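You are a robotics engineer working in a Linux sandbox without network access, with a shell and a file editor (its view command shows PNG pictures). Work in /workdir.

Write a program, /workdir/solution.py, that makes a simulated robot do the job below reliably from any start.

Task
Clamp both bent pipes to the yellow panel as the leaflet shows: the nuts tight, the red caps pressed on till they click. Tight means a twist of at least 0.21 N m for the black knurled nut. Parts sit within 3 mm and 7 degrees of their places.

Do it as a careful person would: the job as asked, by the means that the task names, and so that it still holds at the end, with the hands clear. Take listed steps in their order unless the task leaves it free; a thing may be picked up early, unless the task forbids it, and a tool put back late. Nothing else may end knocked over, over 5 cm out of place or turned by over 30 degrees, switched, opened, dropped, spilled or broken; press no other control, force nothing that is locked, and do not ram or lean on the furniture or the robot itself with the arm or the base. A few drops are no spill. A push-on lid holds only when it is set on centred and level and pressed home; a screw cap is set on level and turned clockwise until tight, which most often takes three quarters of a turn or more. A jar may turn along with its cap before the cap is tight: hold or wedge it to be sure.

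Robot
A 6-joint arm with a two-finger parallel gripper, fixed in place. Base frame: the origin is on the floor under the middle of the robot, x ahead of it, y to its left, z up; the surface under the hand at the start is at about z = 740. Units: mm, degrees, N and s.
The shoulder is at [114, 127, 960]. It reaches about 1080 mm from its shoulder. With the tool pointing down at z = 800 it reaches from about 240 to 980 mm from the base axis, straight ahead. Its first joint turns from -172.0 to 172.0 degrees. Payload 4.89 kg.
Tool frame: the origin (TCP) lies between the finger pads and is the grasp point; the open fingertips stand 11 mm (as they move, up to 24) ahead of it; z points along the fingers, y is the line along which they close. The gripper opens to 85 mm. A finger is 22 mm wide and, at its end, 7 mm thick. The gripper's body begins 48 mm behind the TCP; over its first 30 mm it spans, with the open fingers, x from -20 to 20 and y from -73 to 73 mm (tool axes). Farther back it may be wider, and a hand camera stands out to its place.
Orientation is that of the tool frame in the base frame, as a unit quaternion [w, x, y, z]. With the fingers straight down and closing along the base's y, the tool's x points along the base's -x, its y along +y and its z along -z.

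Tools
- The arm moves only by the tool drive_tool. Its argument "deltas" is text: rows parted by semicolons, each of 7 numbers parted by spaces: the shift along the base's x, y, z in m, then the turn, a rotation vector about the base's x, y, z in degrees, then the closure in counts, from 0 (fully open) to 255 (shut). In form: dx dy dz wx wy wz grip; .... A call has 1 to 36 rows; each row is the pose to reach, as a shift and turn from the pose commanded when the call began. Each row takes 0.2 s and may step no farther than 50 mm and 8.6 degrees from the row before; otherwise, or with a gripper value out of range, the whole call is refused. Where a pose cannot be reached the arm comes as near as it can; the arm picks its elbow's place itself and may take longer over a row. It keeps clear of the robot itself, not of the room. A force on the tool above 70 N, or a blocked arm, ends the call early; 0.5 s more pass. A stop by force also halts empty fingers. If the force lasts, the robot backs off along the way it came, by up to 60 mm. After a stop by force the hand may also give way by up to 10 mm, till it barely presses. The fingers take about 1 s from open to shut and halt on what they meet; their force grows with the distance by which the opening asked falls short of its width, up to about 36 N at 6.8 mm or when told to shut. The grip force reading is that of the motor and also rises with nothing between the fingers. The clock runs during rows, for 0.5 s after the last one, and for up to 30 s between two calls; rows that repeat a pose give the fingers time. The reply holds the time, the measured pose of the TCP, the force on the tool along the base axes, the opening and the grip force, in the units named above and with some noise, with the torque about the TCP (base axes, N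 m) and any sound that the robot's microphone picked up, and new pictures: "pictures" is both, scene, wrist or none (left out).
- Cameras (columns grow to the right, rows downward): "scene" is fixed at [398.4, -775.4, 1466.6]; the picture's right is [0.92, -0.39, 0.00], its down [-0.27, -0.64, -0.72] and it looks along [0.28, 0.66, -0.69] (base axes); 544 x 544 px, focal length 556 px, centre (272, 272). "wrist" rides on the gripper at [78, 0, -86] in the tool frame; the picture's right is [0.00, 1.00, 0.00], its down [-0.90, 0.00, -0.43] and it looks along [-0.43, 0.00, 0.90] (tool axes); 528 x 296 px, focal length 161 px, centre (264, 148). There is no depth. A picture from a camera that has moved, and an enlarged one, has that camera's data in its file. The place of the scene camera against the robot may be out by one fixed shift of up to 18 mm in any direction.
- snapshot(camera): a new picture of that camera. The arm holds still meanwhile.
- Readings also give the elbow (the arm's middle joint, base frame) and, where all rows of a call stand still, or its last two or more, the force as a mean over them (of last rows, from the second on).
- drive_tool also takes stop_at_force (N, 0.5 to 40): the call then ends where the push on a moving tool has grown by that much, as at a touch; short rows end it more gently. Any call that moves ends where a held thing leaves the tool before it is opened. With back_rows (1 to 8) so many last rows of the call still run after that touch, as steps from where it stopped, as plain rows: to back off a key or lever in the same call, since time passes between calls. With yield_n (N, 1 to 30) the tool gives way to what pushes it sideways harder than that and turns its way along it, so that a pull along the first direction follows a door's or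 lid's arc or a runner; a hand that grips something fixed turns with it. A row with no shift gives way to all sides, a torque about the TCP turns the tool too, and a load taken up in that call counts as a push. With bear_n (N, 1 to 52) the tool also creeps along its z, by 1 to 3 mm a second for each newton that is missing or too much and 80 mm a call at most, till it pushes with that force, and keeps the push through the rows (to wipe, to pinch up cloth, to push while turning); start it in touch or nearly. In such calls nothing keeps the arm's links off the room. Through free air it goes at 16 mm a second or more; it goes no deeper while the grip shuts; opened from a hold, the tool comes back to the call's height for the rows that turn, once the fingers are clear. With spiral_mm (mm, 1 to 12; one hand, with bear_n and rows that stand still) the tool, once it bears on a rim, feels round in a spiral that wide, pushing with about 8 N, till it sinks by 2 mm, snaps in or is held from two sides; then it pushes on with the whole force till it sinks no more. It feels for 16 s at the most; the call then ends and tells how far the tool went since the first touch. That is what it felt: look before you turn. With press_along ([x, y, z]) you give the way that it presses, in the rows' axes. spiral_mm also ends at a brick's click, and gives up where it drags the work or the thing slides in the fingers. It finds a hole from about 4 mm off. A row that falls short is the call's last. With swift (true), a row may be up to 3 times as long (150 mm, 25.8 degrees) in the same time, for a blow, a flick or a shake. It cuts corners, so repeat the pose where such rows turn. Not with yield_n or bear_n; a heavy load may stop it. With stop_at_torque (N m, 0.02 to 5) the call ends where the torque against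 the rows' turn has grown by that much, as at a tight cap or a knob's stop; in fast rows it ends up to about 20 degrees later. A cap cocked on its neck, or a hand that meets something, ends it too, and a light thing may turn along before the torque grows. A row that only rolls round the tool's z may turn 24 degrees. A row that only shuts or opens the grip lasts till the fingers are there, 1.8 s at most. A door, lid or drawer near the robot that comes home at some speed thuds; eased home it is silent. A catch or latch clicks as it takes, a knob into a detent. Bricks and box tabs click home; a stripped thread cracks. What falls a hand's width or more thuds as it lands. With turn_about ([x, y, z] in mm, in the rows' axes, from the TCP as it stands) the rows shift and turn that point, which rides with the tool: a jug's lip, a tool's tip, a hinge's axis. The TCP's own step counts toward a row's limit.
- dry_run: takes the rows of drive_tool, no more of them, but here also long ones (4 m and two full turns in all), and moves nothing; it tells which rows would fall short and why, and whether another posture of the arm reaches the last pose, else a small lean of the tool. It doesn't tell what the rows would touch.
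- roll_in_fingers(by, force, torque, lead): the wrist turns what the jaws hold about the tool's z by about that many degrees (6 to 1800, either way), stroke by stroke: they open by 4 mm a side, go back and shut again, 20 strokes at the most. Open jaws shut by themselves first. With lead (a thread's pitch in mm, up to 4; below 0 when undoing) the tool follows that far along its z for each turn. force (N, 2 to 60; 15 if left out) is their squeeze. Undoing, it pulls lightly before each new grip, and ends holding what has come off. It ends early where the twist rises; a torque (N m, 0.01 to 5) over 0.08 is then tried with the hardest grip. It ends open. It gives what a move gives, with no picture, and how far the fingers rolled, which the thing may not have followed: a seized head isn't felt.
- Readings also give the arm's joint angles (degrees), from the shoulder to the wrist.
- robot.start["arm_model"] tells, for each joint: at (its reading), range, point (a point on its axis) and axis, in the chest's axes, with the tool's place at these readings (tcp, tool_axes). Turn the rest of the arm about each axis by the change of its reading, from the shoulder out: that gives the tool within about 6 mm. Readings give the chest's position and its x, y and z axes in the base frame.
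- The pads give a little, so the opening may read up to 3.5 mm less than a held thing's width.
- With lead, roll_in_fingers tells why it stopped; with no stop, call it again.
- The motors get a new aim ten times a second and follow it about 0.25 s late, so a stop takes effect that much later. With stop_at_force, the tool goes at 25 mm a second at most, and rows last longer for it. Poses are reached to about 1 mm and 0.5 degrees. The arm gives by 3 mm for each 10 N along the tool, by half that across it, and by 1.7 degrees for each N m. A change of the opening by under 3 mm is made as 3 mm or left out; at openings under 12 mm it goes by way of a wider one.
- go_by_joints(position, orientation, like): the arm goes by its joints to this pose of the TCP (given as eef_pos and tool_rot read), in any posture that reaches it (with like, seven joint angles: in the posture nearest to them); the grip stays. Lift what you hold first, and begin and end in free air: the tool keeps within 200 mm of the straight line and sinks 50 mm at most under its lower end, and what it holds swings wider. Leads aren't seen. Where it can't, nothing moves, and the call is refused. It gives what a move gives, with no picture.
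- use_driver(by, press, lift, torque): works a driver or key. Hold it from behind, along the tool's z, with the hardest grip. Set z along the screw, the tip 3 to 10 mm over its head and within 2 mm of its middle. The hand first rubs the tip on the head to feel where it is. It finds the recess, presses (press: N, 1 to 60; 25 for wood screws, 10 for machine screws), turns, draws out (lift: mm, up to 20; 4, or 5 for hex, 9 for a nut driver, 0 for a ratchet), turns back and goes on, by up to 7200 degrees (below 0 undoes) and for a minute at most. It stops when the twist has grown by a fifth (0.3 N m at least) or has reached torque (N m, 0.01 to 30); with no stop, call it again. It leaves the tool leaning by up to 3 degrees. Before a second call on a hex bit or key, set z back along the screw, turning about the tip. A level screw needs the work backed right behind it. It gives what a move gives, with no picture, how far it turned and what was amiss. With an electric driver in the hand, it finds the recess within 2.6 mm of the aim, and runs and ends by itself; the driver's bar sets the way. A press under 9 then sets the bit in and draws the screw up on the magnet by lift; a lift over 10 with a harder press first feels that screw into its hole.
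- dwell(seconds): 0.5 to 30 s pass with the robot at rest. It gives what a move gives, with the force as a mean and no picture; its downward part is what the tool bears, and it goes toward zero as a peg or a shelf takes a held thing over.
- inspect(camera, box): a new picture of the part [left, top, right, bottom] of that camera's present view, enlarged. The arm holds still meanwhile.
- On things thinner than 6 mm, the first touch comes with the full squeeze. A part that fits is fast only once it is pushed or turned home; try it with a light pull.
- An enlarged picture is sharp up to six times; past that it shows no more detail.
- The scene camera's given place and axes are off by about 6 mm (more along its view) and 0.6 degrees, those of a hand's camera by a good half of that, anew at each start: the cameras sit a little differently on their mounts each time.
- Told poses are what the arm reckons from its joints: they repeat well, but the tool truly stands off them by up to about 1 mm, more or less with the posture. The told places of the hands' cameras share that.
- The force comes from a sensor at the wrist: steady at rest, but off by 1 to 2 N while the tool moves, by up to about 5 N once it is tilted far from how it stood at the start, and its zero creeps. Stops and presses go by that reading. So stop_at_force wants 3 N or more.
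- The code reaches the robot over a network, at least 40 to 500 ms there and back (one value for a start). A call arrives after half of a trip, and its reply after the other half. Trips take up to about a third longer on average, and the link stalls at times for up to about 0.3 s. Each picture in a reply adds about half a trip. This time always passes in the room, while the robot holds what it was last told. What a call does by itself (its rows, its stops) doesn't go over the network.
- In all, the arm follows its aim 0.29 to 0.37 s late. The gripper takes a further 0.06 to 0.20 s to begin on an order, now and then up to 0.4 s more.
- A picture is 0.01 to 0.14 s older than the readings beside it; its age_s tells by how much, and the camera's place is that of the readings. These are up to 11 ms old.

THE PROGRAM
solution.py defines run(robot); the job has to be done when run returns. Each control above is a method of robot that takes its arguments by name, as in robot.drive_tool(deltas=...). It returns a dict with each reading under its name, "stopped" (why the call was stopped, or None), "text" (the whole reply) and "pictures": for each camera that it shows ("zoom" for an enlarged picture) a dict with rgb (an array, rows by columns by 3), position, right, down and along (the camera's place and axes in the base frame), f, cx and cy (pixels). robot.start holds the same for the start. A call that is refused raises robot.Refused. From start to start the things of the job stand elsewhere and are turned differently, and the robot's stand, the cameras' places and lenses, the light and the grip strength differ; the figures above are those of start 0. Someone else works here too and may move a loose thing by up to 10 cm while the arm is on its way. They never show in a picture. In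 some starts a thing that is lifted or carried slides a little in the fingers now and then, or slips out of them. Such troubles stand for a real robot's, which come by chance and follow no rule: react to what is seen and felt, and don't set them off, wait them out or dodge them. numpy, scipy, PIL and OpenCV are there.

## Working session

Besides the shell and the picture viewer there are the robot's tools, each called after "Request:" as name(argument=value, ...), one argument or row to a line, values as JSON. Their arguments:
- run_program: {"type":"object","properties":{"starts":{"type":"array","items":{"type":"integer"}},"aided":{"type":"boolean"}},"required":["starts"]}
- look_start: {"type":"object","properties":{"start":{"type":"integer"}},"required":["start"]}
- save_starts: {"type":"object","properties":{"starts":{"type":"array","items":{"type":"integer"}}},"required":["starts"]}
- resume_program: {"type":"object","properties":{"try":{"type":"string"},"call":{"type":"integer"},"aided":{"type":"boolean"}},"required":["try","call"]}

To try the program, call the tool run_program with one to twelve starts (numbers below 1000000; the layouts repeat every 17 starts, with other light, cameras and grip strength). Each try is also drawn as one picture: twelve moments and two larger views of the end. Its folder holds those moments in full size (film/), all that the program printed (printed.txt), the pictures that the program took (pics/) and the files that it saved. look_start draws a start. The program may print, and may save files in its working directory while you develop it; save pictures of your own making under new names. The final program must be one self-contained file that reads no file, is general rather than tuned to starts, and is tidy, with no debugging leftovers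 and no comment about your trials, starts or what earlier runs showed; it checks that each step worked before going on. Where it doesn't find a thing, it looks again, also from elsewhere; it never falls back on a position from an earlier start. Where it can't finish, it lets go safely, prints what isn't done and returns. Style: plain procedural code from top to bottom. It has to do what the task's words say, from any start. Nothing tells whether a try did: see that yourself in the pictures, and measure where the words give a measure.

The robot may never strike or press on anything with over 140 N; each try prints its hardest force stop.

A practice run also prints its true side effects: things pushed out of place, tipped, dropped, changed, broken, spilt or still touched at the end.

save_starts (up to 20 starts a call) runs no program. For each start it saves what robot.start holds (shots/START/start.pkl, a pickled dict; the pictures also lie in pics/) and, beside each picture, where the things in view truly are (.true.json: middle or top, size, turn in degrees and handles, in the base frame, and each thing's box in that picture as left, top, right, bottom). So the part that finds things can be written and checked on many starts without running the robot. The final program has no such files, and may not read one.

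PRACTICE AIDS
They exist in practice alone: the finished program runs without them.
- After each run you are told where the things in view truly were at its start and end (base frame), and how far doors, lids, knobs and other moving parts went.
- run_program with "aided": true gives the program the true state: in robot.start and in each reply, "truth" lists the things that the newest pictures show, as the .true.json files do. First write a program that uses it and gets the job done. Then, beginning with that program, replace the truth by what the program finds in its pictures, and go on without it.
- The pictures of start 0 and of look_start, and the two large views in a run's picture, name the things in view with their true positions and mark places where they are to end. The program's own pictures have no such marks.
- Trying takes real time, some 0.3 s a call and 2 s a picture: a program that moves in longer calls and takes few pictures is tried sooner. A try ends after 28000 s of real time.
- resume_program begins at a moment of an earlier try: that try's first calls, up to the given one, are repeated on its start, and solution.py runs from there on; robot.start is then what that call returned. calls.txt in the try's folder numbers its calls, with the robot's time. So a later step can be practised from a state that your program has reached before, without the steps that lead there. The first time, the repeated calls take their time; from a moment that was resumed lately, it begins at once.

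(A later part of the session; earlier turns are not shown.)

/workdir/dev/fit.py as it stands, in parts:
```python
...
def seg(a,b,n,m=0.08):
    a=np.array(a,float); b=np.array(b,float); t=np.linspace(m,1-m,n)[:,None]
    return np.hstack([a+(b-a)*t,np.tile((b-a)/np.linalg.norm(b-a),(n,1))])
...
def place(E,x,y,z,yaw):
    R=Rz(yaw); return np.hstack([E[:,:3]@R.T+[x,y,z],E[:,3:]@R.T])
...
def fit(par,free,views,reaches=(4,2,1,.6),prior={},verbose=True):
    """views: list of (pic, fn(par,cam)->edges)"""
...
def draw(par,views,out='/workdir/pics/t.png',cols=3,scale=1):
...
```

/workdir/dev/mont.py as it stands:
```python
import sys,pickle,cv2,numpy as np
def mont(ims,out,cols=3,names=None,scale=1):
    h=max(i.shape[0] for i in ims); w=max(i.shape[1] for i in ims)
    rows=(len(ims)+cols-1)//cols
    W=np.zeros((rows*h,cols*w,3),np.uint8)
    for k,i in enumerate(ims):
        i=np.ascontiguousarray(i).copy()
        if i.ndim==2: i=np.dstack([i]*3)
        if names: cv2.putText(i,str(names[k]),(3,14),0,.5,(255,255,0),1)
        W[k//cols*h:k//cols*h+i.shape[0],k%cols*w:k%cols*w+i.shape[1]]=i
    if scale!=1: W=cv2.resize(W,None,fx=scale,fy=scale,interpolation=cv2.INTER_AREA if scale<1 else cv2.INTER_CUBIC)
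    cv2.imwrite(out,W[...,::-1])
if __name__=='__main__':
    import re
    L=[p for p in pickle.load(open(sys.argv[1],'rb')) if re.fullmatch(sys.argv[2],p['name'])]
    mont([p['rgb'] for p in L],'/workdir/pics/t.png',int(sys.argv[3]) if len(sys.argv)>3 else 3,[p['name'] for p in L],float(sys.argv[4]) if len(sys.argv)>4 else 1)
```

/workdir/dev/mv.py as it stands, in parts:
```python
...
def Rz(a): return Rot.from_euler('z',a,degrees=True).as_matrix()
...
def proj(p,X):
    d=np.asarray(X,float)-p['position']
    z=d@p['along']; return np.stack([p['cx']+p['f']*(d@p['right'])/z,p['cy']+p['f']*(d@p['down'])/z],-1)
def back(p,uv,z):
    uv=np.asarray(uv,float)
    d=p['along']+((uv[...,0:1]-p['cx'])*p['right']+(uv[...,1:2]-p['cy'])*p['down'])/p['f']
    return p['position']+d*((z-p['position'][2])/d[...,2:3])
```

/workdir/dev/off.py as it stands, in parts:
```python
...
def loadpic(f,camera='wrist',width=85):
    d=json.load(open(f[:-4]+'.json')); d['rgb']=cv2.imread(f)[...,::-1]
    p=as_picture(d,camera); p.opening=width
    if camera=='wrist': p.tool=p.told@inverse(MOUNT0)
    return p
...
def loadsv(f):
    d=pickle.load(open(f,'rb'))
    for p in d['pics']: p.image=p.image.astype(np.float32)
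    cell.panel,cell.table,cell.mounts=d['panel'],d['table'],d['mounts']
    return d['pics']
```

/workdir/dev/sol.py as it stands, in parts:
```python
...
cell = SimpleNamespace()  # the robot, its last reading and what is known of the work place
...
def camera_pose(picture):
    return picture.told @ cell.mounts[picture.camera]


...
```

View /workdir/pics/t.png

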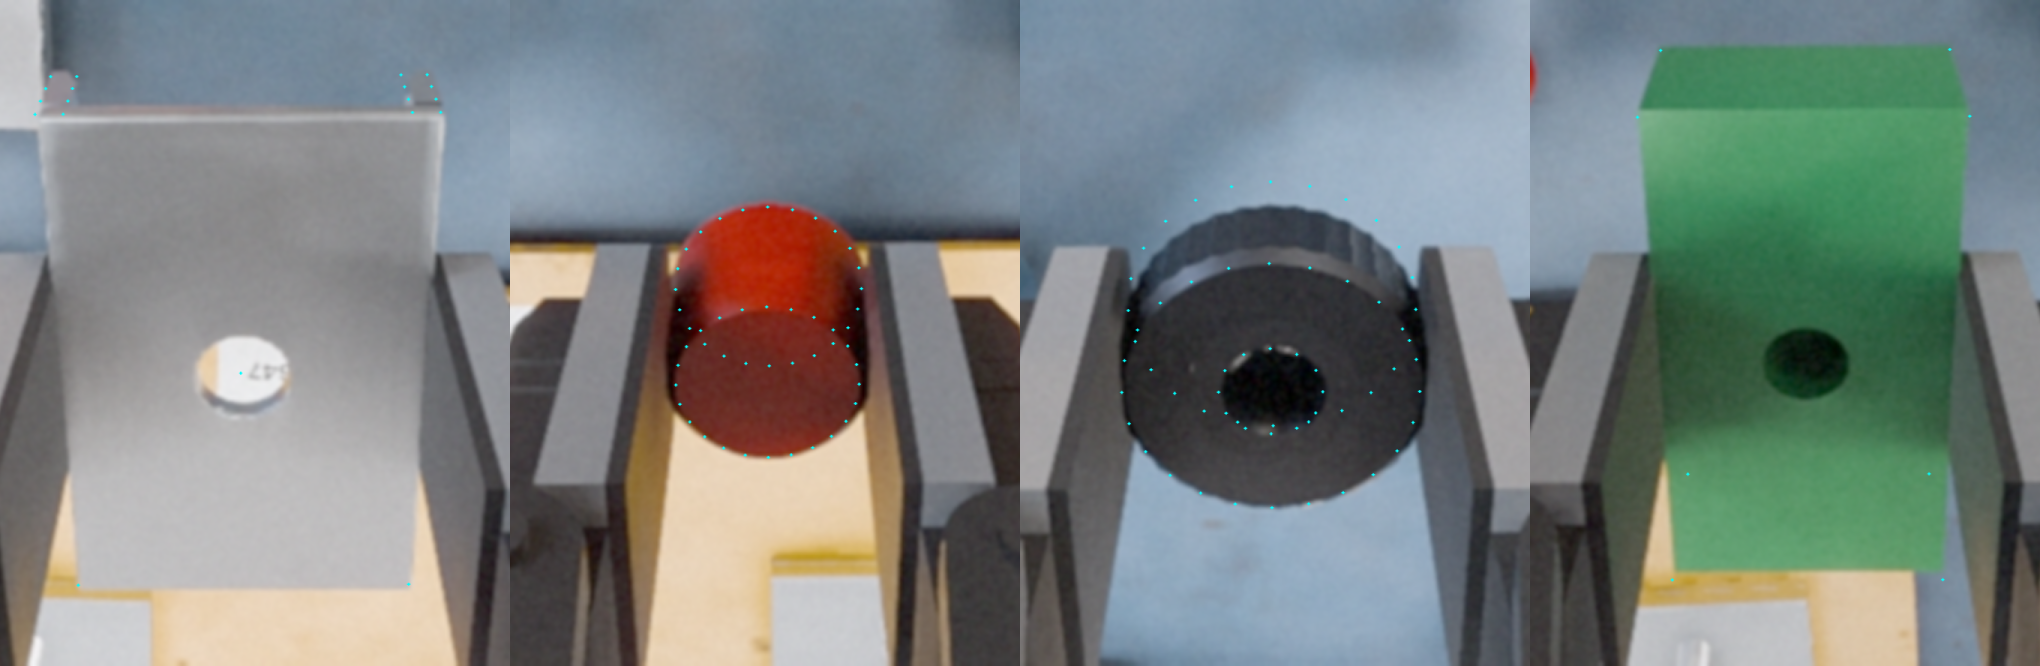

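```bash
cd /workdir/dev; cat > a8.py <<'EOF'
from fit import *
import off
np.set_printoptions(precision=1,suppress=True,linewidth=200)
V=[]
for s,cs in [(15,[(1162-1088,773-544),(1333-1088,669-544),(1262-1088,530-544),None]),(13,[(103,864-544),(221,745-544),(155,626-544),(0,729-544)]),(9,[(158,233),(297,146),(246,5),(85,104)]),(3,[(1417-1088,208),(1577-1088,297),None,(1474-1088,88)])]:
    ps=off.loadsv(f'sv/{s}.pkl'); z=ps[-1]
    pose,sup=off.fit([z],off.panel_outline,off.cell.panel,(0,)*6,(30,20,12,8,4,2),(12,12,12,.6,.6,.6))
    p=off.loadpic(f'../shots/{s}/pics/000_scene.png','scene'); T=off.camera_pose(p)
    d=dict(rgb=np.clip(p.image,0,255).astype(np.uint8),position=T[:3,3],right=T[:3,0],down=T[:3,1],along=T[:3,2],f=p.f,cx=272,cy=272,name=str(s))
    a,b=back(d,cs[0],742),back(d,cs[1],742); print(s,sup,off.cell.mounts['scene'][:3,3],a,b,np.linalg.norm(a-b),(a+b)/2-off.cell.panel[:3,3])
    def board(q,c):
        up=q['H']*np.array([np.cos(np.radians(q['s'])),0,np.sin(np.radians(q['s']))]); w=np.array([0,q['W']/2,0])
        return place(np.vstack([seg(-w,w,30),seg(w,w+up,30),seg(w+up,up-w,30),seg(up-w,-w,30)]),q['x'],q['y'],742,q['a'])
    q=dict(x=(a+b)[0]/2,y=(a+b)[1]/2,a=np.degrees(np.arctan2(-(a-b)[0],(a-b)[1])),W=np.linalg.norm(a-b),H=330,s=55)
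    def r(x):
        o=[]
        for k,sg in ((2,-1),(3,1)):
            if cs[k]: o+=list(proj(d,np.array([q['x'],q['y'],742])+Rz(q['a'])@np.array([x[0]*np.cos(np.radians(x[1])),sg*q['W']/2,x[0]*np.sin(np.radians(x[1]))]))-cs[k])
        return o
    q['H'],q['s']=least_squares(r,[330,55]).x
    q=fit(q,list(q),[(d,board)],(8,5,3))
    V.append((d,lambda q0,c,q=q:board(q,c)))
draw({},V,cols=4,scale=.7)
EOF
python3 a8.py
```

```text
15 0.9875 [-4.2  5.3 15.6] [986.1  45.8 742. ] [ 916.4 -382.2  742. ] 433.6370121585999 [233.4   9.5 -10.7]
{'x': 951.95, 'y': -165.52, 'a': -7.81, 'W': 432.6, 'H': 299.54, 's': 51.84}
[('15', 24, 0.65)]
13 0.99375 [-1.6  3.1 10.6] [1024.7   52.7  742. ] [ 970.8 -358.2  742. ] 414.458189809514 [180.7  75.2  -9.9]
{'x': 995.21, 'y': -154.12, 'a': -6.83, 'W': 421.94, 'H': 322.07, 's': 60.08}
[('13', 77, 0.2)]
9 1.0 [-9.6  6.3  3.7] [942.7  41.9 742. ] [ 891.9 -340.6  742. ] 385.7898093673883 [198.8 -71.4 -11.1]
{'x': 929.81, 'y': -146.2, 'a': -3.28, 'W': 397.36, 'H': 314.53, 's': 67.27}
[('9', 70, 0.12)]
3 0.9375 [-3.8  8.6 15.8] [932.4  50.7 742. ] [1004.7 -386.7  742. ] 443.39832060114503 [200.6 -89.3  -9.3]
{'x': 968.43, 'y': -168.12, 'a': 10.2, 'W': 444.91, 'H': 302.49, 's': 57.64}
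[('3', 53, 0.21)]
```

View /workdir/pics/t.png

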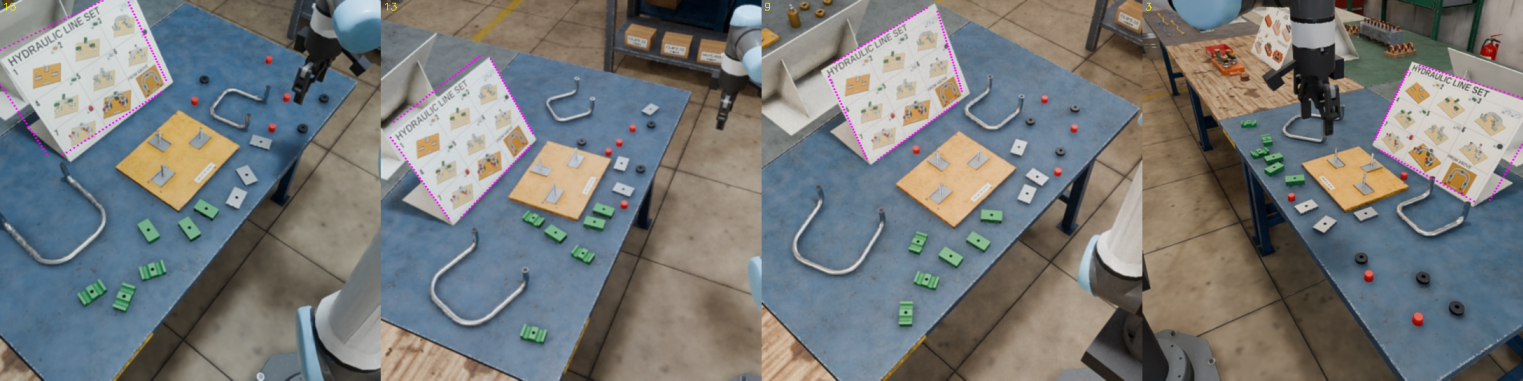

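```bash
cd /workdir && ls -la . dev src && cat src/a_base.py
```

```text
.:
total 36
drwxr-xr-x  8 agent agent 4096 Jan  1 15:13 .
drwxr-xr-x 22 root  root  4096 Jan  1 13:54 ..
drwxr-xr-x  4 agent agent 4096 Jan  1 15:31 dev
drwxr-xr-x  2 agent agent 4096 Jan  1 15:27 pics
drwxr-xr-x 28 agent agent 4096 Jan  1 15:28 runs
drwxr-xr-x 19 agent agent 4096 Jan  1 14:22 shots
-rw-r--r--  1 agent agent 1628 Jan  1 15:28 solution.py
drwxr-xr-x  2 agent agent 4096 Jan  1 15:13 src
drwxr-xr-x  3 agent agent 4096 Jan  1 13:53 start0

dev:
total 110092
drwxr-xr-x 4 agent agent     4096 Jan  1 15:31 .
drwxr-xr-x 8 agent agent     4096 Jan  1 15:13 ..
drwxr-xr-x 2 agent agent     4096 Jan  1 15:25 __pycache__
-rw-r--r-- 1 agent agent      892 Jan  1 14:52 a1.py
-rw-r--r-- 1 agent agent      730 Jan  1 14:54 a2.py
-rw-r--r-- 1 agent agent     1083 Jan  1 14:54 a3.py
-rw-r--r-- 1 agent agent     2242 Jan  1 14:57 a4.py
-rw-r--r-- 1 agent agent     1679 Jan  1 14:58 a5.py
-rw-r--r-- 1 agent agent     1134 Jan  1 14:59 a6.py
-rw-r--r-- 1 agent agent     1185 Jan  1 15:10 a7.py
-rw-r--r-- 1 agent agent     1643 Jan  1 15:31 a8.py
-rw-r--r-- 1 agent agent      199 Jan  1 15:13 build.py
-rw-r--r-- 1 agent agent 22533270 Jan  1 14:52 e1.pkl
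-rw-r--r-- 1 agent agent  8450758 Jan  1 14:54 e2.pkl
-rw-r--r-- 1 agent agent     4041 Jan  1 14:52 fit.py
-rw-r--r-- 1 agent agent 43421778 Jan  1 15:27 h.pkl
-rw-r--r-- 1 agent agent 38194389 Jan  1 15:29 h2.pkl
-rw-r--r-- 1 agent agent      929 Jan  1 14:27 mont.py
-rw-r--r-- 1 agent agent     1888 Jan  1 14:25 mv.py
-rw-r--r-- 1 agent agent     1292 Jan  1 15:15 off.py
-rw-r--r-- 1 agent agent      384 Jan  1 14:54 p1.pkl
-rw-r--r-- 1 agent agent      265 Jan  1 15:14 pm.py
-rw-r--r-- 1 agent agent    19700 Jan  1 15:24 sol.py
drwxr-xr-x 2 agent agent     4096 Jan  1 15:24 sv
-rw-r--r-- 1 agent agent      634 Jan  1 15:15 t1.py
-rw-r--r-- 1 agent agent      161 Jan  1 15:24 t2.py
-rw-r--r-- 1 agent agent      321 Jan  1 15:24 t3.py
-rw-r--r-- 1 agent agent      222 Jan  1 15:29 t4.py
-rw-r--r-- 1 agent agent      922 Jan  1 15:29 t5.py
-rw-r--r-- 1 agent agent      779 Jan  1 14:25 top.py

src:
total 32
drwxr-xr-x 2 agent agent  4096 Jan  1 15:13 .
drwxr-xr-x 8 agent agent  4096 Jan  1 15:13 ..
-rw-r--r-- 1 agent agent 15547 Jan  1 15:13 a_base.py
-rw-r--r-- 1 agent agent  4153 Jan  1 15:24 b_panel.py
"""Clamp two bent pipes to the yellow panel, in the order of the leaflet.

Lower clamp halves, pipes, upper halves, cover plates, nuts, caps. Parts are found
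with the hand camera, measured again in the fingers, set down by feel and checked.
Lengths are in mm, angles in degrees; poses are 4 x 4 matrices in the base frame.
"""
from types import SimpleNamespace

import cv2
import numpy as np
from scipy.spatial.transform import Rotation

NOMINAL_TABLE = 740.0

# The panel. Its frame lies in the middle of its top, x towards the pipes' bow.
PANEL_SIZE = (220.0, 270.0, 12.0)
STUDS = [(-13.0, 80.0, 90.0), (-13.0, -80.0, 90.0), (70.3, 0.0, 0.0)]  # x, y, turn of the clamp
STUD_TOP = 53.5
CHANNEL_FLOOR = 3.0

# The parts. Each one's frame lies in the middle of its underside as it is to be fitted.
HALF_SIZE = (56.0, 30.0, 17.3)
PLATE_SIZE = (56.0, 36.0, 9.0)
NUT_SIZE = (30.0, 30.0, 14.0)
CAP_SIZE = (19.4, 19.4, 17.0)
SIZES = {"lower": HALF_SIZE, "upper": HALF_SIZE, "plate": PLATE_SIZE, "nut": NUT_SIZE, "cap": CAP_SIZE}
GROOVE_OFFSET = 15.0
TUBE_RADIUS = 7.5

# The pipes. Their frames lie on the tube's axis in the middle of the bow, x away from the ends.
PIPES = {"inner": SimpleNamespace(half_width=65.0, corner=30.0, length=126.0),
         "outer": SimpleNamespace(half_width=95.0, corner=60.0, length=185.0)}
END_HEIGHT = 60.5
END_BEND = 22.0

# The hand.
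FULL_OPENING = 85.0
CAMERA_IN_TOOL = np.array([77.5, 0.0, -86.6])
POINTING_DOWN = np.diag([-1.0, 1.0, -1.0, 1.0])

cell = SimpleNamespace()  # the robot, its last reading and what is known of the work place


class Failed(Exception):
    """A step that could not be done."""


# ---------------------------------------------------------------- poses

def frame(x=0.0, y=0.0, z=0.0, yaw=0.0, pitch=0.0, roll=0.0):
    pose = np.eye(4)
    pose[:3, :3] = Rotation.from_euler("ZYX", [yaw, pitch, roll], degrees=True).as_matrix()
    pose[:3, 3] = x, y, z
    return pose


def nudges(steps):
    """Poses from rows of a shift and a rotation vector."""
    steps = np.asarray(steps, float)
    poses = np.tile(np.eye(4), steps.shape[:-1] + (1, 1))
    poses[..., :3, :3] = Rotation.from_rotvec(steps[..., 3:], degrees=True).as_matrix()
    poses[..., :3, 3] = steps[..., :3]
    return poses


def inverse(pose):
    return np.linalg.inv(pose)


def carried(pose, points):
    return np.asarray(points, float) @ pose[:3, :3].T + pose[:3, 3]


def raised(pose, height):
    return frame(z=height) @ pose


def yaw_of(pose):
    return np.degrees(np.arctan2(-pose[0, 1], pose[1, 1]))


def tilt_of(pose):
    return np.degrees(np.arccos(min(1.0, abs(pose[2, 2]))))


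def wrapped(angle, period=360.0):
    return (angle + period / 2) % period - period / 2


def apart(a, b):
    """The level distance between two poses."""
    return float(np.hypot(*(a[:2, 3] - b[:2, 3])))


def turn_between(a, b):
    return Rotation.from_matrix(b[:3, :3] @ a[:3, :3].T).as_rotvec(degrees=True)


# ---------------------------------------------------------------- the arm

def tool_pose():
    w, x, y, z = cell.reading["tool_rot"]
    pose = np.eye(4)
    pose[:3, :3] = Rotation.from_quat([x, y, z, w]).as_matrix()
    pose[:3, 3] = cell.reading["eef_pos"]
    return pose


def opening():
    return float(cell.reading["grip_width"])


def tip_length(width):
    """How far the fingertips stand ahead of the TCP; they swing on parallel links."""
    link = 57.15
    return 24.1 - link + np.sqrt(link ** 2 - (width / 2 - 5.7) ** 2)


def arm_posture(pose):
    """For a tool pose: the reach that is left, and the angle of the last joint."""
    points = np.array(cell.robot.start["arm_model"]["point"])
    tcp = np.array(cell.robot.start["arm_model"]["tcp"])
    sideways = np.array(cell.robot.start["arm_model"]["axis"][1])
    hand_axis = np.array(cell.robot.start["arm_model"]["axis"][6])
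    in_plane = lambda v: np.linalg.norm(v - sideways * (v @ sideways))
    full_reach = in_plane(points[3] - points[1]) + in_plane(points[4] - points[3])
    hand_length = (tcp - points[5]) @ hand_axis
    wrist_link = np.linalg.norm(tcp - hand_length * hand_axis - points[5])
    offset = (points[5] - points[0]) @ sideways

    wrist = pose[:3, 3] - hand_length * pose[:3, 2] - points[0] - cell.robot.start["chest position"]
    swing = np.arctan2(wrist[1], wrist[0]) - np.arcsin(min(1.0, offset / np.hypot(*wrist[:2])))
    normal = np.array([-np.sin(swing), np.cos(swing), 0.0])
    outward = np.cross(pose[:3, 2], normal)
    outward /= np.linalg.norm(outward)
    stretch = np.linalg.norm(wrist - offset * normal - wrist_link * outward)
    roll = np.degrees(np.arctan2(outward @ pose[:3, 1], -outward @ pose[:3, 0]))
    return full_reach - stretch, roll


def within_reach(pose):
    spare, roll = arm_posture(pose)
    return spare > 12 and abs(roll) < 165


def send(poses, **options):
    """Drive through the poses, one row each."""
    here = tool_pose()
    rows = []
    for pose in poses:
        numbers = [*((pose[:3, 3] - here[:3, 3]) / 1000), *turn_between(here, pose)]
        rows.append(" ".join(f"{n:.5f}" for n in numbers) + f" {cell.closure}")
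    cell.reading = cell.robot.drive_tool(deltas="; ".join(rows), **options)
    return cell.reading["stopped"]


def path_to(goal, pace):
    """Rows to the goal, eased in and out; the wrist turns the way that its joint allows."""
    here = tool_pose()
    yaw = wrapped(yaw_of(goal) - yaw_of(here))
    yaw += 360 * round((arm_posture(here)[1] - arm_posture(goal)[1] - yaw) / 360)
    lean = turn_between(here, frame(yaw=-yaw) @ goal)
    shift = goal[:3, 3] - here[:3, 3]
    length = max(np.linalg.norm(shift) / pace, np.hypot(yaw, np.linalg.norm(lean)) / 8.0)
    count = int(np.ceil(length)) + 1
    steps = np.ones(count)
    steps[[0, -1]] = 0.5
    poses = []
    for share in np.cumsum(steps) / steps.sum():
        pose = frame(yaw=share * yaw) @ nudges([0, 0, 0, *(share * lean)]) @ here
        pose[:3, 3] = here[:3, 3] + share * shift
        poses.append(pose)
    return poses


def move(goal, pace=45.0):
    """Go straight to the goal through free air and come to rest."""
    for _ in range(4):
        poses = path_to(goal, pace)
        stopped = send(poses[:20] if len(poses) > 21 else poses + [goal])
        if stopped:
            raise Failed(f"the arm was stopped on its way: {stopped}")
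        here = tool_pose()
        if np.linalg.norm(here[:3, 3] - goal[:3, 3]) < 1.5 and np.linalg.norm(turn_between(here, goal)) < 1.0:
            return
    raise Failed("the arm does not reach its goal")


def feel(goal, force):
    """Go slowly to the goal; true if a touch ended the move."""
    return bool(send(path_to(goal, 12.0), stop_at_force=force))


def set_opening(width):
    cell.closure = int(np.clip(round(255 - 2.975 * width), 0, 255)) if width < FULL_OPENING else 0
    send([tool_pose()])


# ---------------------------------------------------------------- pictures

def as_picture(data, camera):
    told = np.eye(4)
    u, _, vt = np.linalg.svd(np.stack([data["right"], data["down"], data["along"]], axis=1))
    told[:3, :3] = u @ vt
    told[:3, 3] = data["position"]
    image = cv2.GaussianBlur(np.asarray(data["rgb"], np.float32), (0, 0), 0.8)
    return SimpleNamespace(image=image, told=told, camera=camera, f=data["f"],
                           centre=np.array([data["cx"], data["cy"]]), tool=tool_pose(), opening=opening())


def camera_pose(picture):
    return picture.told @ cell.mounts[picture.camera]


def snapshot(camera="wrist"):
    return as_picture(cell.robot.snapshot(camera=camera)["pictures"][camera], camera)


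def close_up(points, camera="wrist"):
    """An enlarged picture that holds these points."""
    whole = as_picture(cell.robot.start["pictures"][camera], camera)
    if camera == "wrist":
        whole.told = tool_pose() @ cell.camera_in_tool
    size = np.array(whole.image.shape[1::-1])
    pixels = project(whole, points)
    low, high = np.clip(pixels.min(0), 0, size), np.clip(pixels.max(0), 0, size)
    extent = size * np.clip(((high - low) / size).max(), 1 / 6, 1)
    corner = np.clip((low + high - extent) / 2, 0, size - extent)
    box = [int(round(v)) for v in (*corner, *(corner + extent))]
    return as_picture(cell.robot.inspect(camera=camera, box=box)["pictures"]["zoom"], camera)


def project(picture, points):
    seen = carried(inverse(camera_pose(picture)), points)
    return picture.centre + picture.f * seen[..., :2] / np.maximum(seen[..., 2:], 1e-3)


def unproject(picture, pixels, height):
    """Where the rays through these pixels meet a level plane."""
    pose = camera_pose(picture)
    flat = (np.asarray(pixels, float) - picture.centre) / picture.f
    rays = flat @ pose[:3, :2].T + pose[:3, 2]
    return pose[:3, 3] + rays * (height - pose[2, 3]) / np.minimum(rays[..., 2:], -0.05)


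def sample(image, pixels, interpolation=cv2.INTER_LINEAR):
    """The image's values at a two-dimensional array of pixels."""
    spots = np.clip(pixels - 0.5, -1e4, 1e4).astype(np.float32)
    return cv2.remap(image, spots, None, interpolation, borderMode=cv2.BORDER_REPLICATE)


def hand_boxes(width):
    """The hand as boxes (low corner, high corner) in the tool frame."""
    tip, pad = tip_length(width), width / 2
    boxes = [((-38, -45, -240), (38, 45, -48)), ((30, -25, -150), (105, 25, -68))]
    for low, high in [((-11, pad, tip - 38), (11, pad + 7.5, tip)),
                      ((-8, pad + 7, tip - 38), (8, pad + 14, tip - 17)),
                      ((-14, pad, tip - 55), (14, pad + 28, tip - 36)),
                      ((-20, 0, -80), (20, 62 + 0.13 * width, tip - 52))]:
        boxes += [(low, high), ((low[0], -high[1], low[2]), (high[0], -low[1], high[2]))]
    return np.array(boxes, float)


def in_view(picture, points):
    """Which points lie in the picture and are not hidden by the fingers."""
    points = np.asarray(points, float)
    pixels = project(picture, points)
    visible = np.all((pixels > 2) & (pixels < np.array(picture.image.shape[1::-1]) - 2), axis=-1)
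    to_tool = inverse(picture.tool)
    eye = carried(to_tool, camera_pose(picture)[:3, 3])
    rays = carried(to_tool, points) - eye + 1e-6
    for low, high in hand_boxes(picture.opening)[2 if picture.camera == "wrist" else 0:]:
        first, second = (low - 0.7 - eye) / rays, (high + 0.7 - eye) / rays
        enter, leave = np.minimum(first, second).max(-1), np.maximum(first, second).min(-1)
        visible &= ~((enter < leave) & (enter < 1) & (leave > 0))
    return visible


# ---------------------------------------------------------------- fitting outlines to edges
# An outline is an array of rows: a point on an edge of the thing, and the edge's direction there.

def line(start, end, count, margin=0.08):
    start, end = np.array(start, float), np.array(end, float)
    shares = np.linspace(margin, 1 - margin, count)[:, None]
    direction = (end - start) / np.linalg.norm(end - start)
    return np.hstack([start + (end - start) * shares, np.tile(direction, (count, 1))])


def ring(radius, height, count=24, x=0.0, y=0.0):
    angle = np.linspace(0, 2 * np.pi, count, endpoint=False)
    cos, sin, zero = np.cos(angle), np.sin(angle), np.zeros(count)
    return np.stack([x + radius * cos, y + radius * sin, zero + height, -sin, cos, zero], axis=1)


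def rectangle(length, width, height, count):
    corners = [(x * length / 2, y * width / 2, height) for x, y in ((1, 1), (-1, 1), (-1, -1), (1, -1))]
    return np.vstack([line(corners[i - 1], corners[i], count) for i in range(4)])


def visible_outline(picture, outline, pose):
    edges = outline(carried(inverse(pose), camera_pose(picture)[:3, 3]))
    return edges[in_view(picture, carried(pose, edges[:, :3]))]


def find_edges(picture, edges, pose, reach):
    """Seek the picture's edge across each point of the outline.

    Gives the planes through the camera that hold the edges found (normals, in the
    camera's axes), which were found, and the size of a pixel there."""
    points = carried(pose, edges[:, :3])
    pixels = project(picture, points)
    along = project(picture, points + 0.1 * edges[:, 3:] @ pose[:3, :3].T) - pixels
    along /= np.linalg.norm(along, axis=1, keepdims=True) + 1e-9
    across = along[:, ::-1] * [1, -1]
    pixel_size = np.median(carried(inverse(camera_pose(picture)), points)[:, 2]) / picture.f
    span = max(2.0, reach / pixel_size)
    offsets = np.arange(-span - 1, span + 1.01, 0.5)
    spots = pixels[:, None] + offsets[:, None] * across[:, None]
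    profile = sum(sample(picture.image, spots + k * along[:, None], cv2.INTER_CUBIC) for k in (-3, -1.5, 0, 1.5, 3)) / 5
    slope = np.linalg.norm(profile[:, 2:] - profile[:, :-2], axis=2)
    before, peak, after = slope[:, :-2], slope[:, 1:-1], slope[:, 2:]
    offsets = offsets[2:-2]
    merit = np.sqrt(peak) * (peak >= np.maximum(before, after)) * np.exp(-0.5 * (offsets / span) ** 2)
    best = np.arange(len(edges)), merit.argmax(1)
    bend = np.minimum(before[best] - 2 * peak[best] + after[best], -1e-6)
    shift = offsets[best[1]] + 0.25 * np.clip((before[best] - after[best]) / bend, -1, 1)
    level = np.linalg.norm(profile[best[0], best[1] + 2], axis=1)
    found = merit[best] ** 2 > 1.5 + 0.012 * level
    rays = np.c_[(pixels + shift[:, None] * across - picture.centre) / picture.f, np.ones(len(edges))]
    normals = np.cross(rays, np.c_[along, np.zeros(len(edges))])
    return normals / (np.linalg.norm(normals, axis=1, keepdims=True) + 1e-9), found, pixel_size


def fit(pictures, outline, pose, spread, reaches, mount_spread=(0,) * 6):
    """Bring the outline onto the pictures' edges; gives the pose and the share of it that is seen.

    The spreads say how far the pose may be off along and about its own axes, and the same for
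    the camera on its mount, which is then corrected as well."""
    camera = pictures[0].camera
    spread = np.array([*spread, *mount_spread], float)
    total = np.zeros(12)
    support = 0.0
    for reach in reaches:
        matches, count = [], 0
        for picture in pictures:
            edges = visible_outline(picture, outline, pose)
            count += len(edges)
            if len(edges):
                normals, found, pixel_size = find_edges(picture, edges, pose, reach)
                matches.append((picture, edges[found, :3], normals[found], pixel_size))
        if count < 8:
            return pose, 0.0
        for _ in range(3):
            stiffness, pull, agreeing = np.eye(12), -total, 0
            for picture, points, normals, pixel_size in matches:
                relative = inverse(camera_pose(picture)) @ pose
                seen = carried(relative, points)
                misses = (seen * normals).sum(1)
                own = normals @ relative[:3, :3]
                rates = spread * np.hstack([own, np.radians(np.cross(points, own)),
                                            -normals, -np.radians(np.cross(seen, normals))])
                tolerance = max(0.35 * reach, 0.6 * pixel_size)
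                weights = 1 / (1 + (misses / tolerance) ** 2) ** 2 / tolerance ** 2
                stiffness += rates.T @ (rates * weights[:, None])
                pull = pull - rates.T @ (misses * weights)
                agreeing += np.sum(np.abs(misses) < max(0.25, 0.7 * pixel_size))
            step = np.linalg.solve(stiffness, pull)
            total += step
            pose = pose @ nudges((step * spread)[:6])
            cell.mounts[camera] = cell.mounts[camera] @ nudges((step * spread)[6:])
            support = agreeing / count
    return pose, support
```

```bash
cd /workdir && cat src/b_panel.py && cat dev/off.py dev/mont.py dev/pm.py dev/build.py && cat solution.py
```

```text
# ---------------------------------------------------------------- the panel and the cameras

def panel_outline(eye):
    return rectangle(*PANEL_SIZE[:2], 0.0, 40)


def spot_panel(picture, height):
    """The rough pose of the panel: a warm rectangle of its size. None if there is none."""
    red, _, blue = picture.image.transpose(2, 0, 1)
    warmth = (red - blue) / (red + blue + 10)
    best, least = None, 0.25
    for threshold in np.arange(-0.06, 0.3, 0.04):
        mask = ((warmth > threshold) & (red > 70)).astype(np.uint8)
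        mask = cv2.morphologyEx(mask, cv2.MORPH_OPEN, np.ones((5, 5)))
        for contour in cv2.findContours(mask, cv2.RETR_LIST, cv2.CHAIN_APPROX_NONE)[0]:
            if len(contour) < 100:
                continue
            rim = unproject(picture, contour[:, 0] + 0.5, height)[:, :2].astype(np.float32)
            (x, y), (length, width), yaw = cv2.minAreaRect(rim)
            if length > width:
                length, width, yaw = width, length, yaw + 90
            misfit = (abs(length / PANEL_SIZE[0] - 1) + abs(width / PANEL_SIZE[1] - 1)
                      + 0.5 - 0.5 * cv2.contourArea(rim) / (length * width + 1))
            if misfit < least:
                best, least = frame(x, y, height, wrapped(yaw, 180)), misfit
    return best


def viewpoint(x, y, z, yaw=0.0):
    """The tool pose that puts the hand camera at this place, or as near as the arm reaches."""
    pose = frame(x, y, z, yaw) @ POINTING_DOWN @ frame(*-CAMERA_IN_TOOL)
    while arm_posture(pose)[0] < 20:
        pose[:2, 3] *= 0.99
    return pose


def find_panel():
    """The panel's pose from above, before the hand camera is calibrated."""
    start = cell.robot.start
    height = NOMINAL_TABLE + PANEL_SIZE[2]
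    guesses = [spot_panel(as_picture(start["pictures"][camera], camera), height) for camera in ("scene", "wrist")]
    spots = [guess[:2, 3] for guess in guesses if guess is not None] + [(760, y) for y in (-100, 150, -350)]
    for x, y in spots:
        move(viewpoint(x - 20, y, height + 330))
        picture = snapshot()
        guess = spot_panel(picture, height)
        if guess is not None:
            pose, support = fit([picture], panel_outline, guess, (20, 20, 30, 2, 2, 10), (14, 10, 6, 4, 3))
            if support > 0.6:
                return frame(*pose[:3, 3], yaw_of(pose)), picture
    raise Failed("the yellow panel is not in sight")


def calibrate():
    """Measure the panel from several sides and by touch, and with it how the cameras sit."""
    panel, picture = find_panel()
    pictures = [picture]
    for x, y, z, yaw in [(-50, 105, 210, 0), (30, -40, 230, 85), (-50, -105, 210, 0), (40, 60, 240, -100), (-60, 40, 180, -40)]:
        move(viewpoint(*carried(panel, (x, y, z)), yaw_of(panel) + yaw))
        pictures.append(snapshot())
    free_mount = (8, 8, 8, 0.8, 0.8, 0.8)
    panel, support = fit(pictures, panel_outline, panel, (20, 20, 20, 0, 0, 5), (25, 18, 12, 8, 5, 3, 2), free_mount)
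    if support < 0.6:
        raise Failed("the pictures of the panel do not agree")

    set_opening(20)
    contact = panel @ frame(-45, 0, tip_length(20)) @ POINTING_DOWN
    move(raised(contact, 22))
    if not feel(raised(contact, -20), 4):
        raise Failed("the panel is not where it is seen")
    touched = tool_pose()[2, 3] - tip_length(opening())
    move(raised(contact, 100))
    set_opening(FULL_OPENING)
    print('touch', touched, 'vision', panel[2, 3])
    upward = camera_pose(picture)[2, :3] * (touched - panel[2, 3])
    cell.mounts["wrist"] = cell.mounts["wrist"] @ frame(*upward)
    panel[2, 3] = touched
    cell.panel, support = fit(pictures, panel_outline, panel, (2, 2, 0, 0, 0, 1), (4, 3, 2, 2), free_mount)
    cell.table = touched - PANEL_SIZE[2]
    print(support, cell.panel[:3, 3], yaw_of(cell.panel), cell.mounts['wrist'][:3, 3], turn_between(np.eye(4), cell.mounts['wrist']))


def begin(robot):
    cell.robot = robot
    cell.reading = robot.start
    cell.closure = 0
    cell.mounts = {"wrist": np.eye(4), "scene": np.eye(4)}
    cell.camera_in_tool = inverse(tool_pose()) @ as_picture(robot.start["pictures"]["wrist"], "wrist").told
import sys,json,glob,pickle; sys.path.insert(0,'/workdir/dev')
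import sol
from sol import *
from mont import mont
np.set_printoptions(precision=2,suppress=True,linewidth=200)
MOUNT0=np.eye(4); MOUNT0[:3,:3]=Rotation.from_euler('xyz',[-25.47,0,90],degrees=True).as_matrix(); MOUNT0[:3,3]=[77.5,-.1,-86.6]
cell.mounts={'wrist':np.eye(4),'scene':np.eye(4)}
cell.reading=dict(tool_rot=[0,0,1,0],eef_pos=[0,0,2000],grip_width=85)
def loadpic(f,camera='wrist',width=85):
    d=json.load(open(f[:-4]+'.json')); d['rgb']=cv2.imread(f)[...,::-1]
    p=as_picture(d,camera); p.opening=width
    if camera=='wrist': p.tool=p.told@inverse(MOUNT0)
    return p
def overlay(p,items=(),pts=None):
    im=np.clip(p.image,0,255).astype(np.uint8).copy()
    for outline,pose in items:
        E=visible_outline(p,outline,pose)
        for u,v in project(p,carried(pose,E[:,:3])): cv2.circle(im,(int((u-.5)*16),int((v-.5)*16)),13,(255,0,255),-1,cv2.LINE_AA,4)
    if pts is not None:
        for u,v in project(p,pts): cv2.circle(im,(int((u-.5)*16),int((v-.5)*16)),24,(0,255,255),-1,cv2.LINE_AA,4)
    return im
def loadsv(f):
    d=pickle.load(open(f,'rb'))
    for p in d['pics']: p.image=p.image.astype(np.float32)
    cell.panel,cell.table,cell.mounts=d['panel'],d['table'],d['mounts']
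    return d['pics']
import sys,pickle,cv2,numpy as np
def mont(ims,out,cols=3,names=None,scale=1):
    h=max(i.shape[0] for i in ims); w=max(i.shape[1] for i in ims)
    rows=(len(ims)+cols-1)//cols
    W=np.zeros((rows*h,cols*w,3),np.uint8)
    for k,i in enumerate(ims):
        i=np.ascontiguousarray(i).copy()
        if i.ndim==2: i=np.dstack([i]*3)
        if names: cv2.putText(i,str(names[k]),(3,14),0,.5,(255,255,0),1)
        W[k//cols*h:k//cols*h+i.shape[0],k%cols*w:k%cols*w+i.shape[1]]=i
    if scale!=1: W=cv2.resize(W,None,fx=scale,fy=scale,interpolation=cv2.INTER_AREA if scale<1 else cv2.INTER_CUBIC)
    cv2.imwrite(out,W[...,::-1])
if __name__=='__main__':
    import re
    L=[p for p in pickle.load(open(sys.argv[1],'rb')) if re.fullmatch(sys.argv[2],p['name'])]
    mont([p['rgb'] for p in L],'/workdir/pics/t.png',int(sys.argv[3]) if len(sys.argv)>3 else 3,[p['name'] for p in L],float(sys.argv[4]) if len(sys.argv)>4 else 1)
import sys,glob,cv2
sys.path.insert(0,'/workdir/dev')
from mont import mont
# usage: pm.py cols scale files...
fs=sys.argv[3:]
mont([cv2.imread(f)[...,::-1] for f in fs],'/workdir/pics/t.png',int(sys.argv[1]),[f.split('/')[-1][:-4] for f in fs],float(sys.argv[2]))
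import glob,sys
s=''.join(open(f).read() for f in sorted(glob.glob('/workdir/src/[a-z]_*.py')))
open('/workdir/dev/sol.py','w').write(s)
if len(sys.argv)>1: open('/workdir/solution.py','w').write(s)
import sys,time,pickle; sys.path.insert(0,'/workdir/dev')
from sol import *
np.set_printoptions(precision=2,suppress=True,linewidth=200)
def sh(n): 
    r=cell.reading; print(n,[r[k] for k in ('t','eef_pos','tool_rot','ft_force','ft_torque','grip_width','grasp_force')],bool(r['stopped']))
def run(robot):
    begin(robot)
    d=pickle.load(open('/workdir/dev/h.pkl','rb')); cell.panel,cell.table,cell.mounts=d['panel'],d['table'],d['mounts']
    pics={}
    def cube(c,s): return [np.add(c,(x,y,z)) for x in (-s,s) for y in (-s,s) for z in (-s*.5,s*.5)]
    for name,x,y,yaw,tipz,c in [('outerA',734.5,302.7,47.4,24,(830,210)),('outerB',734.5,302.7,47.4-180,32,(830,210)),('innerA',695.2,-305.6,34.3,28,(745,-380))]:
        g=frame(x,y,cell.table+7.5+tipz+tip_length(15),yaw)@POINTING_DOWN
        move(raised(g,100)); set_opening(27)
        pics[name+'_pre_w']=close_up(cube((x,y,808),20))
        move(raised(g,45)); print(feel(g,4)); sh(name+' down')
        set_opening(0); cell.reading=robot.dwell(seconds=1); sh('closed')
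        move(raised(g,80),25); cell.reading=robot.dwell(seconds=1); sh('up')
        pics[name+'_w']=snapshot()
        pics[name+'_s']=close_up(cube((*c,840),110),'scene')
        move(frame(-100,-60,0)@raised(g,80)); move(raised(g,80)); cell.reading=robot.dwell(seconds=3); sh('up')
        pics[name+'_2w']=snapshot()
        pics[name+'_2s']=close_up(cube((*c,840),110),'scene')
        move(raised(g,25),25); print(feel(raised(g,-2),5)); sh('put'); set_opening(27); move(raised(g,110))
    pickle.dump(dict(pics=pics,panel=cell.panel,table=cell.table,mounts=cell.mounts),open('h2.pkl','wb'))
```

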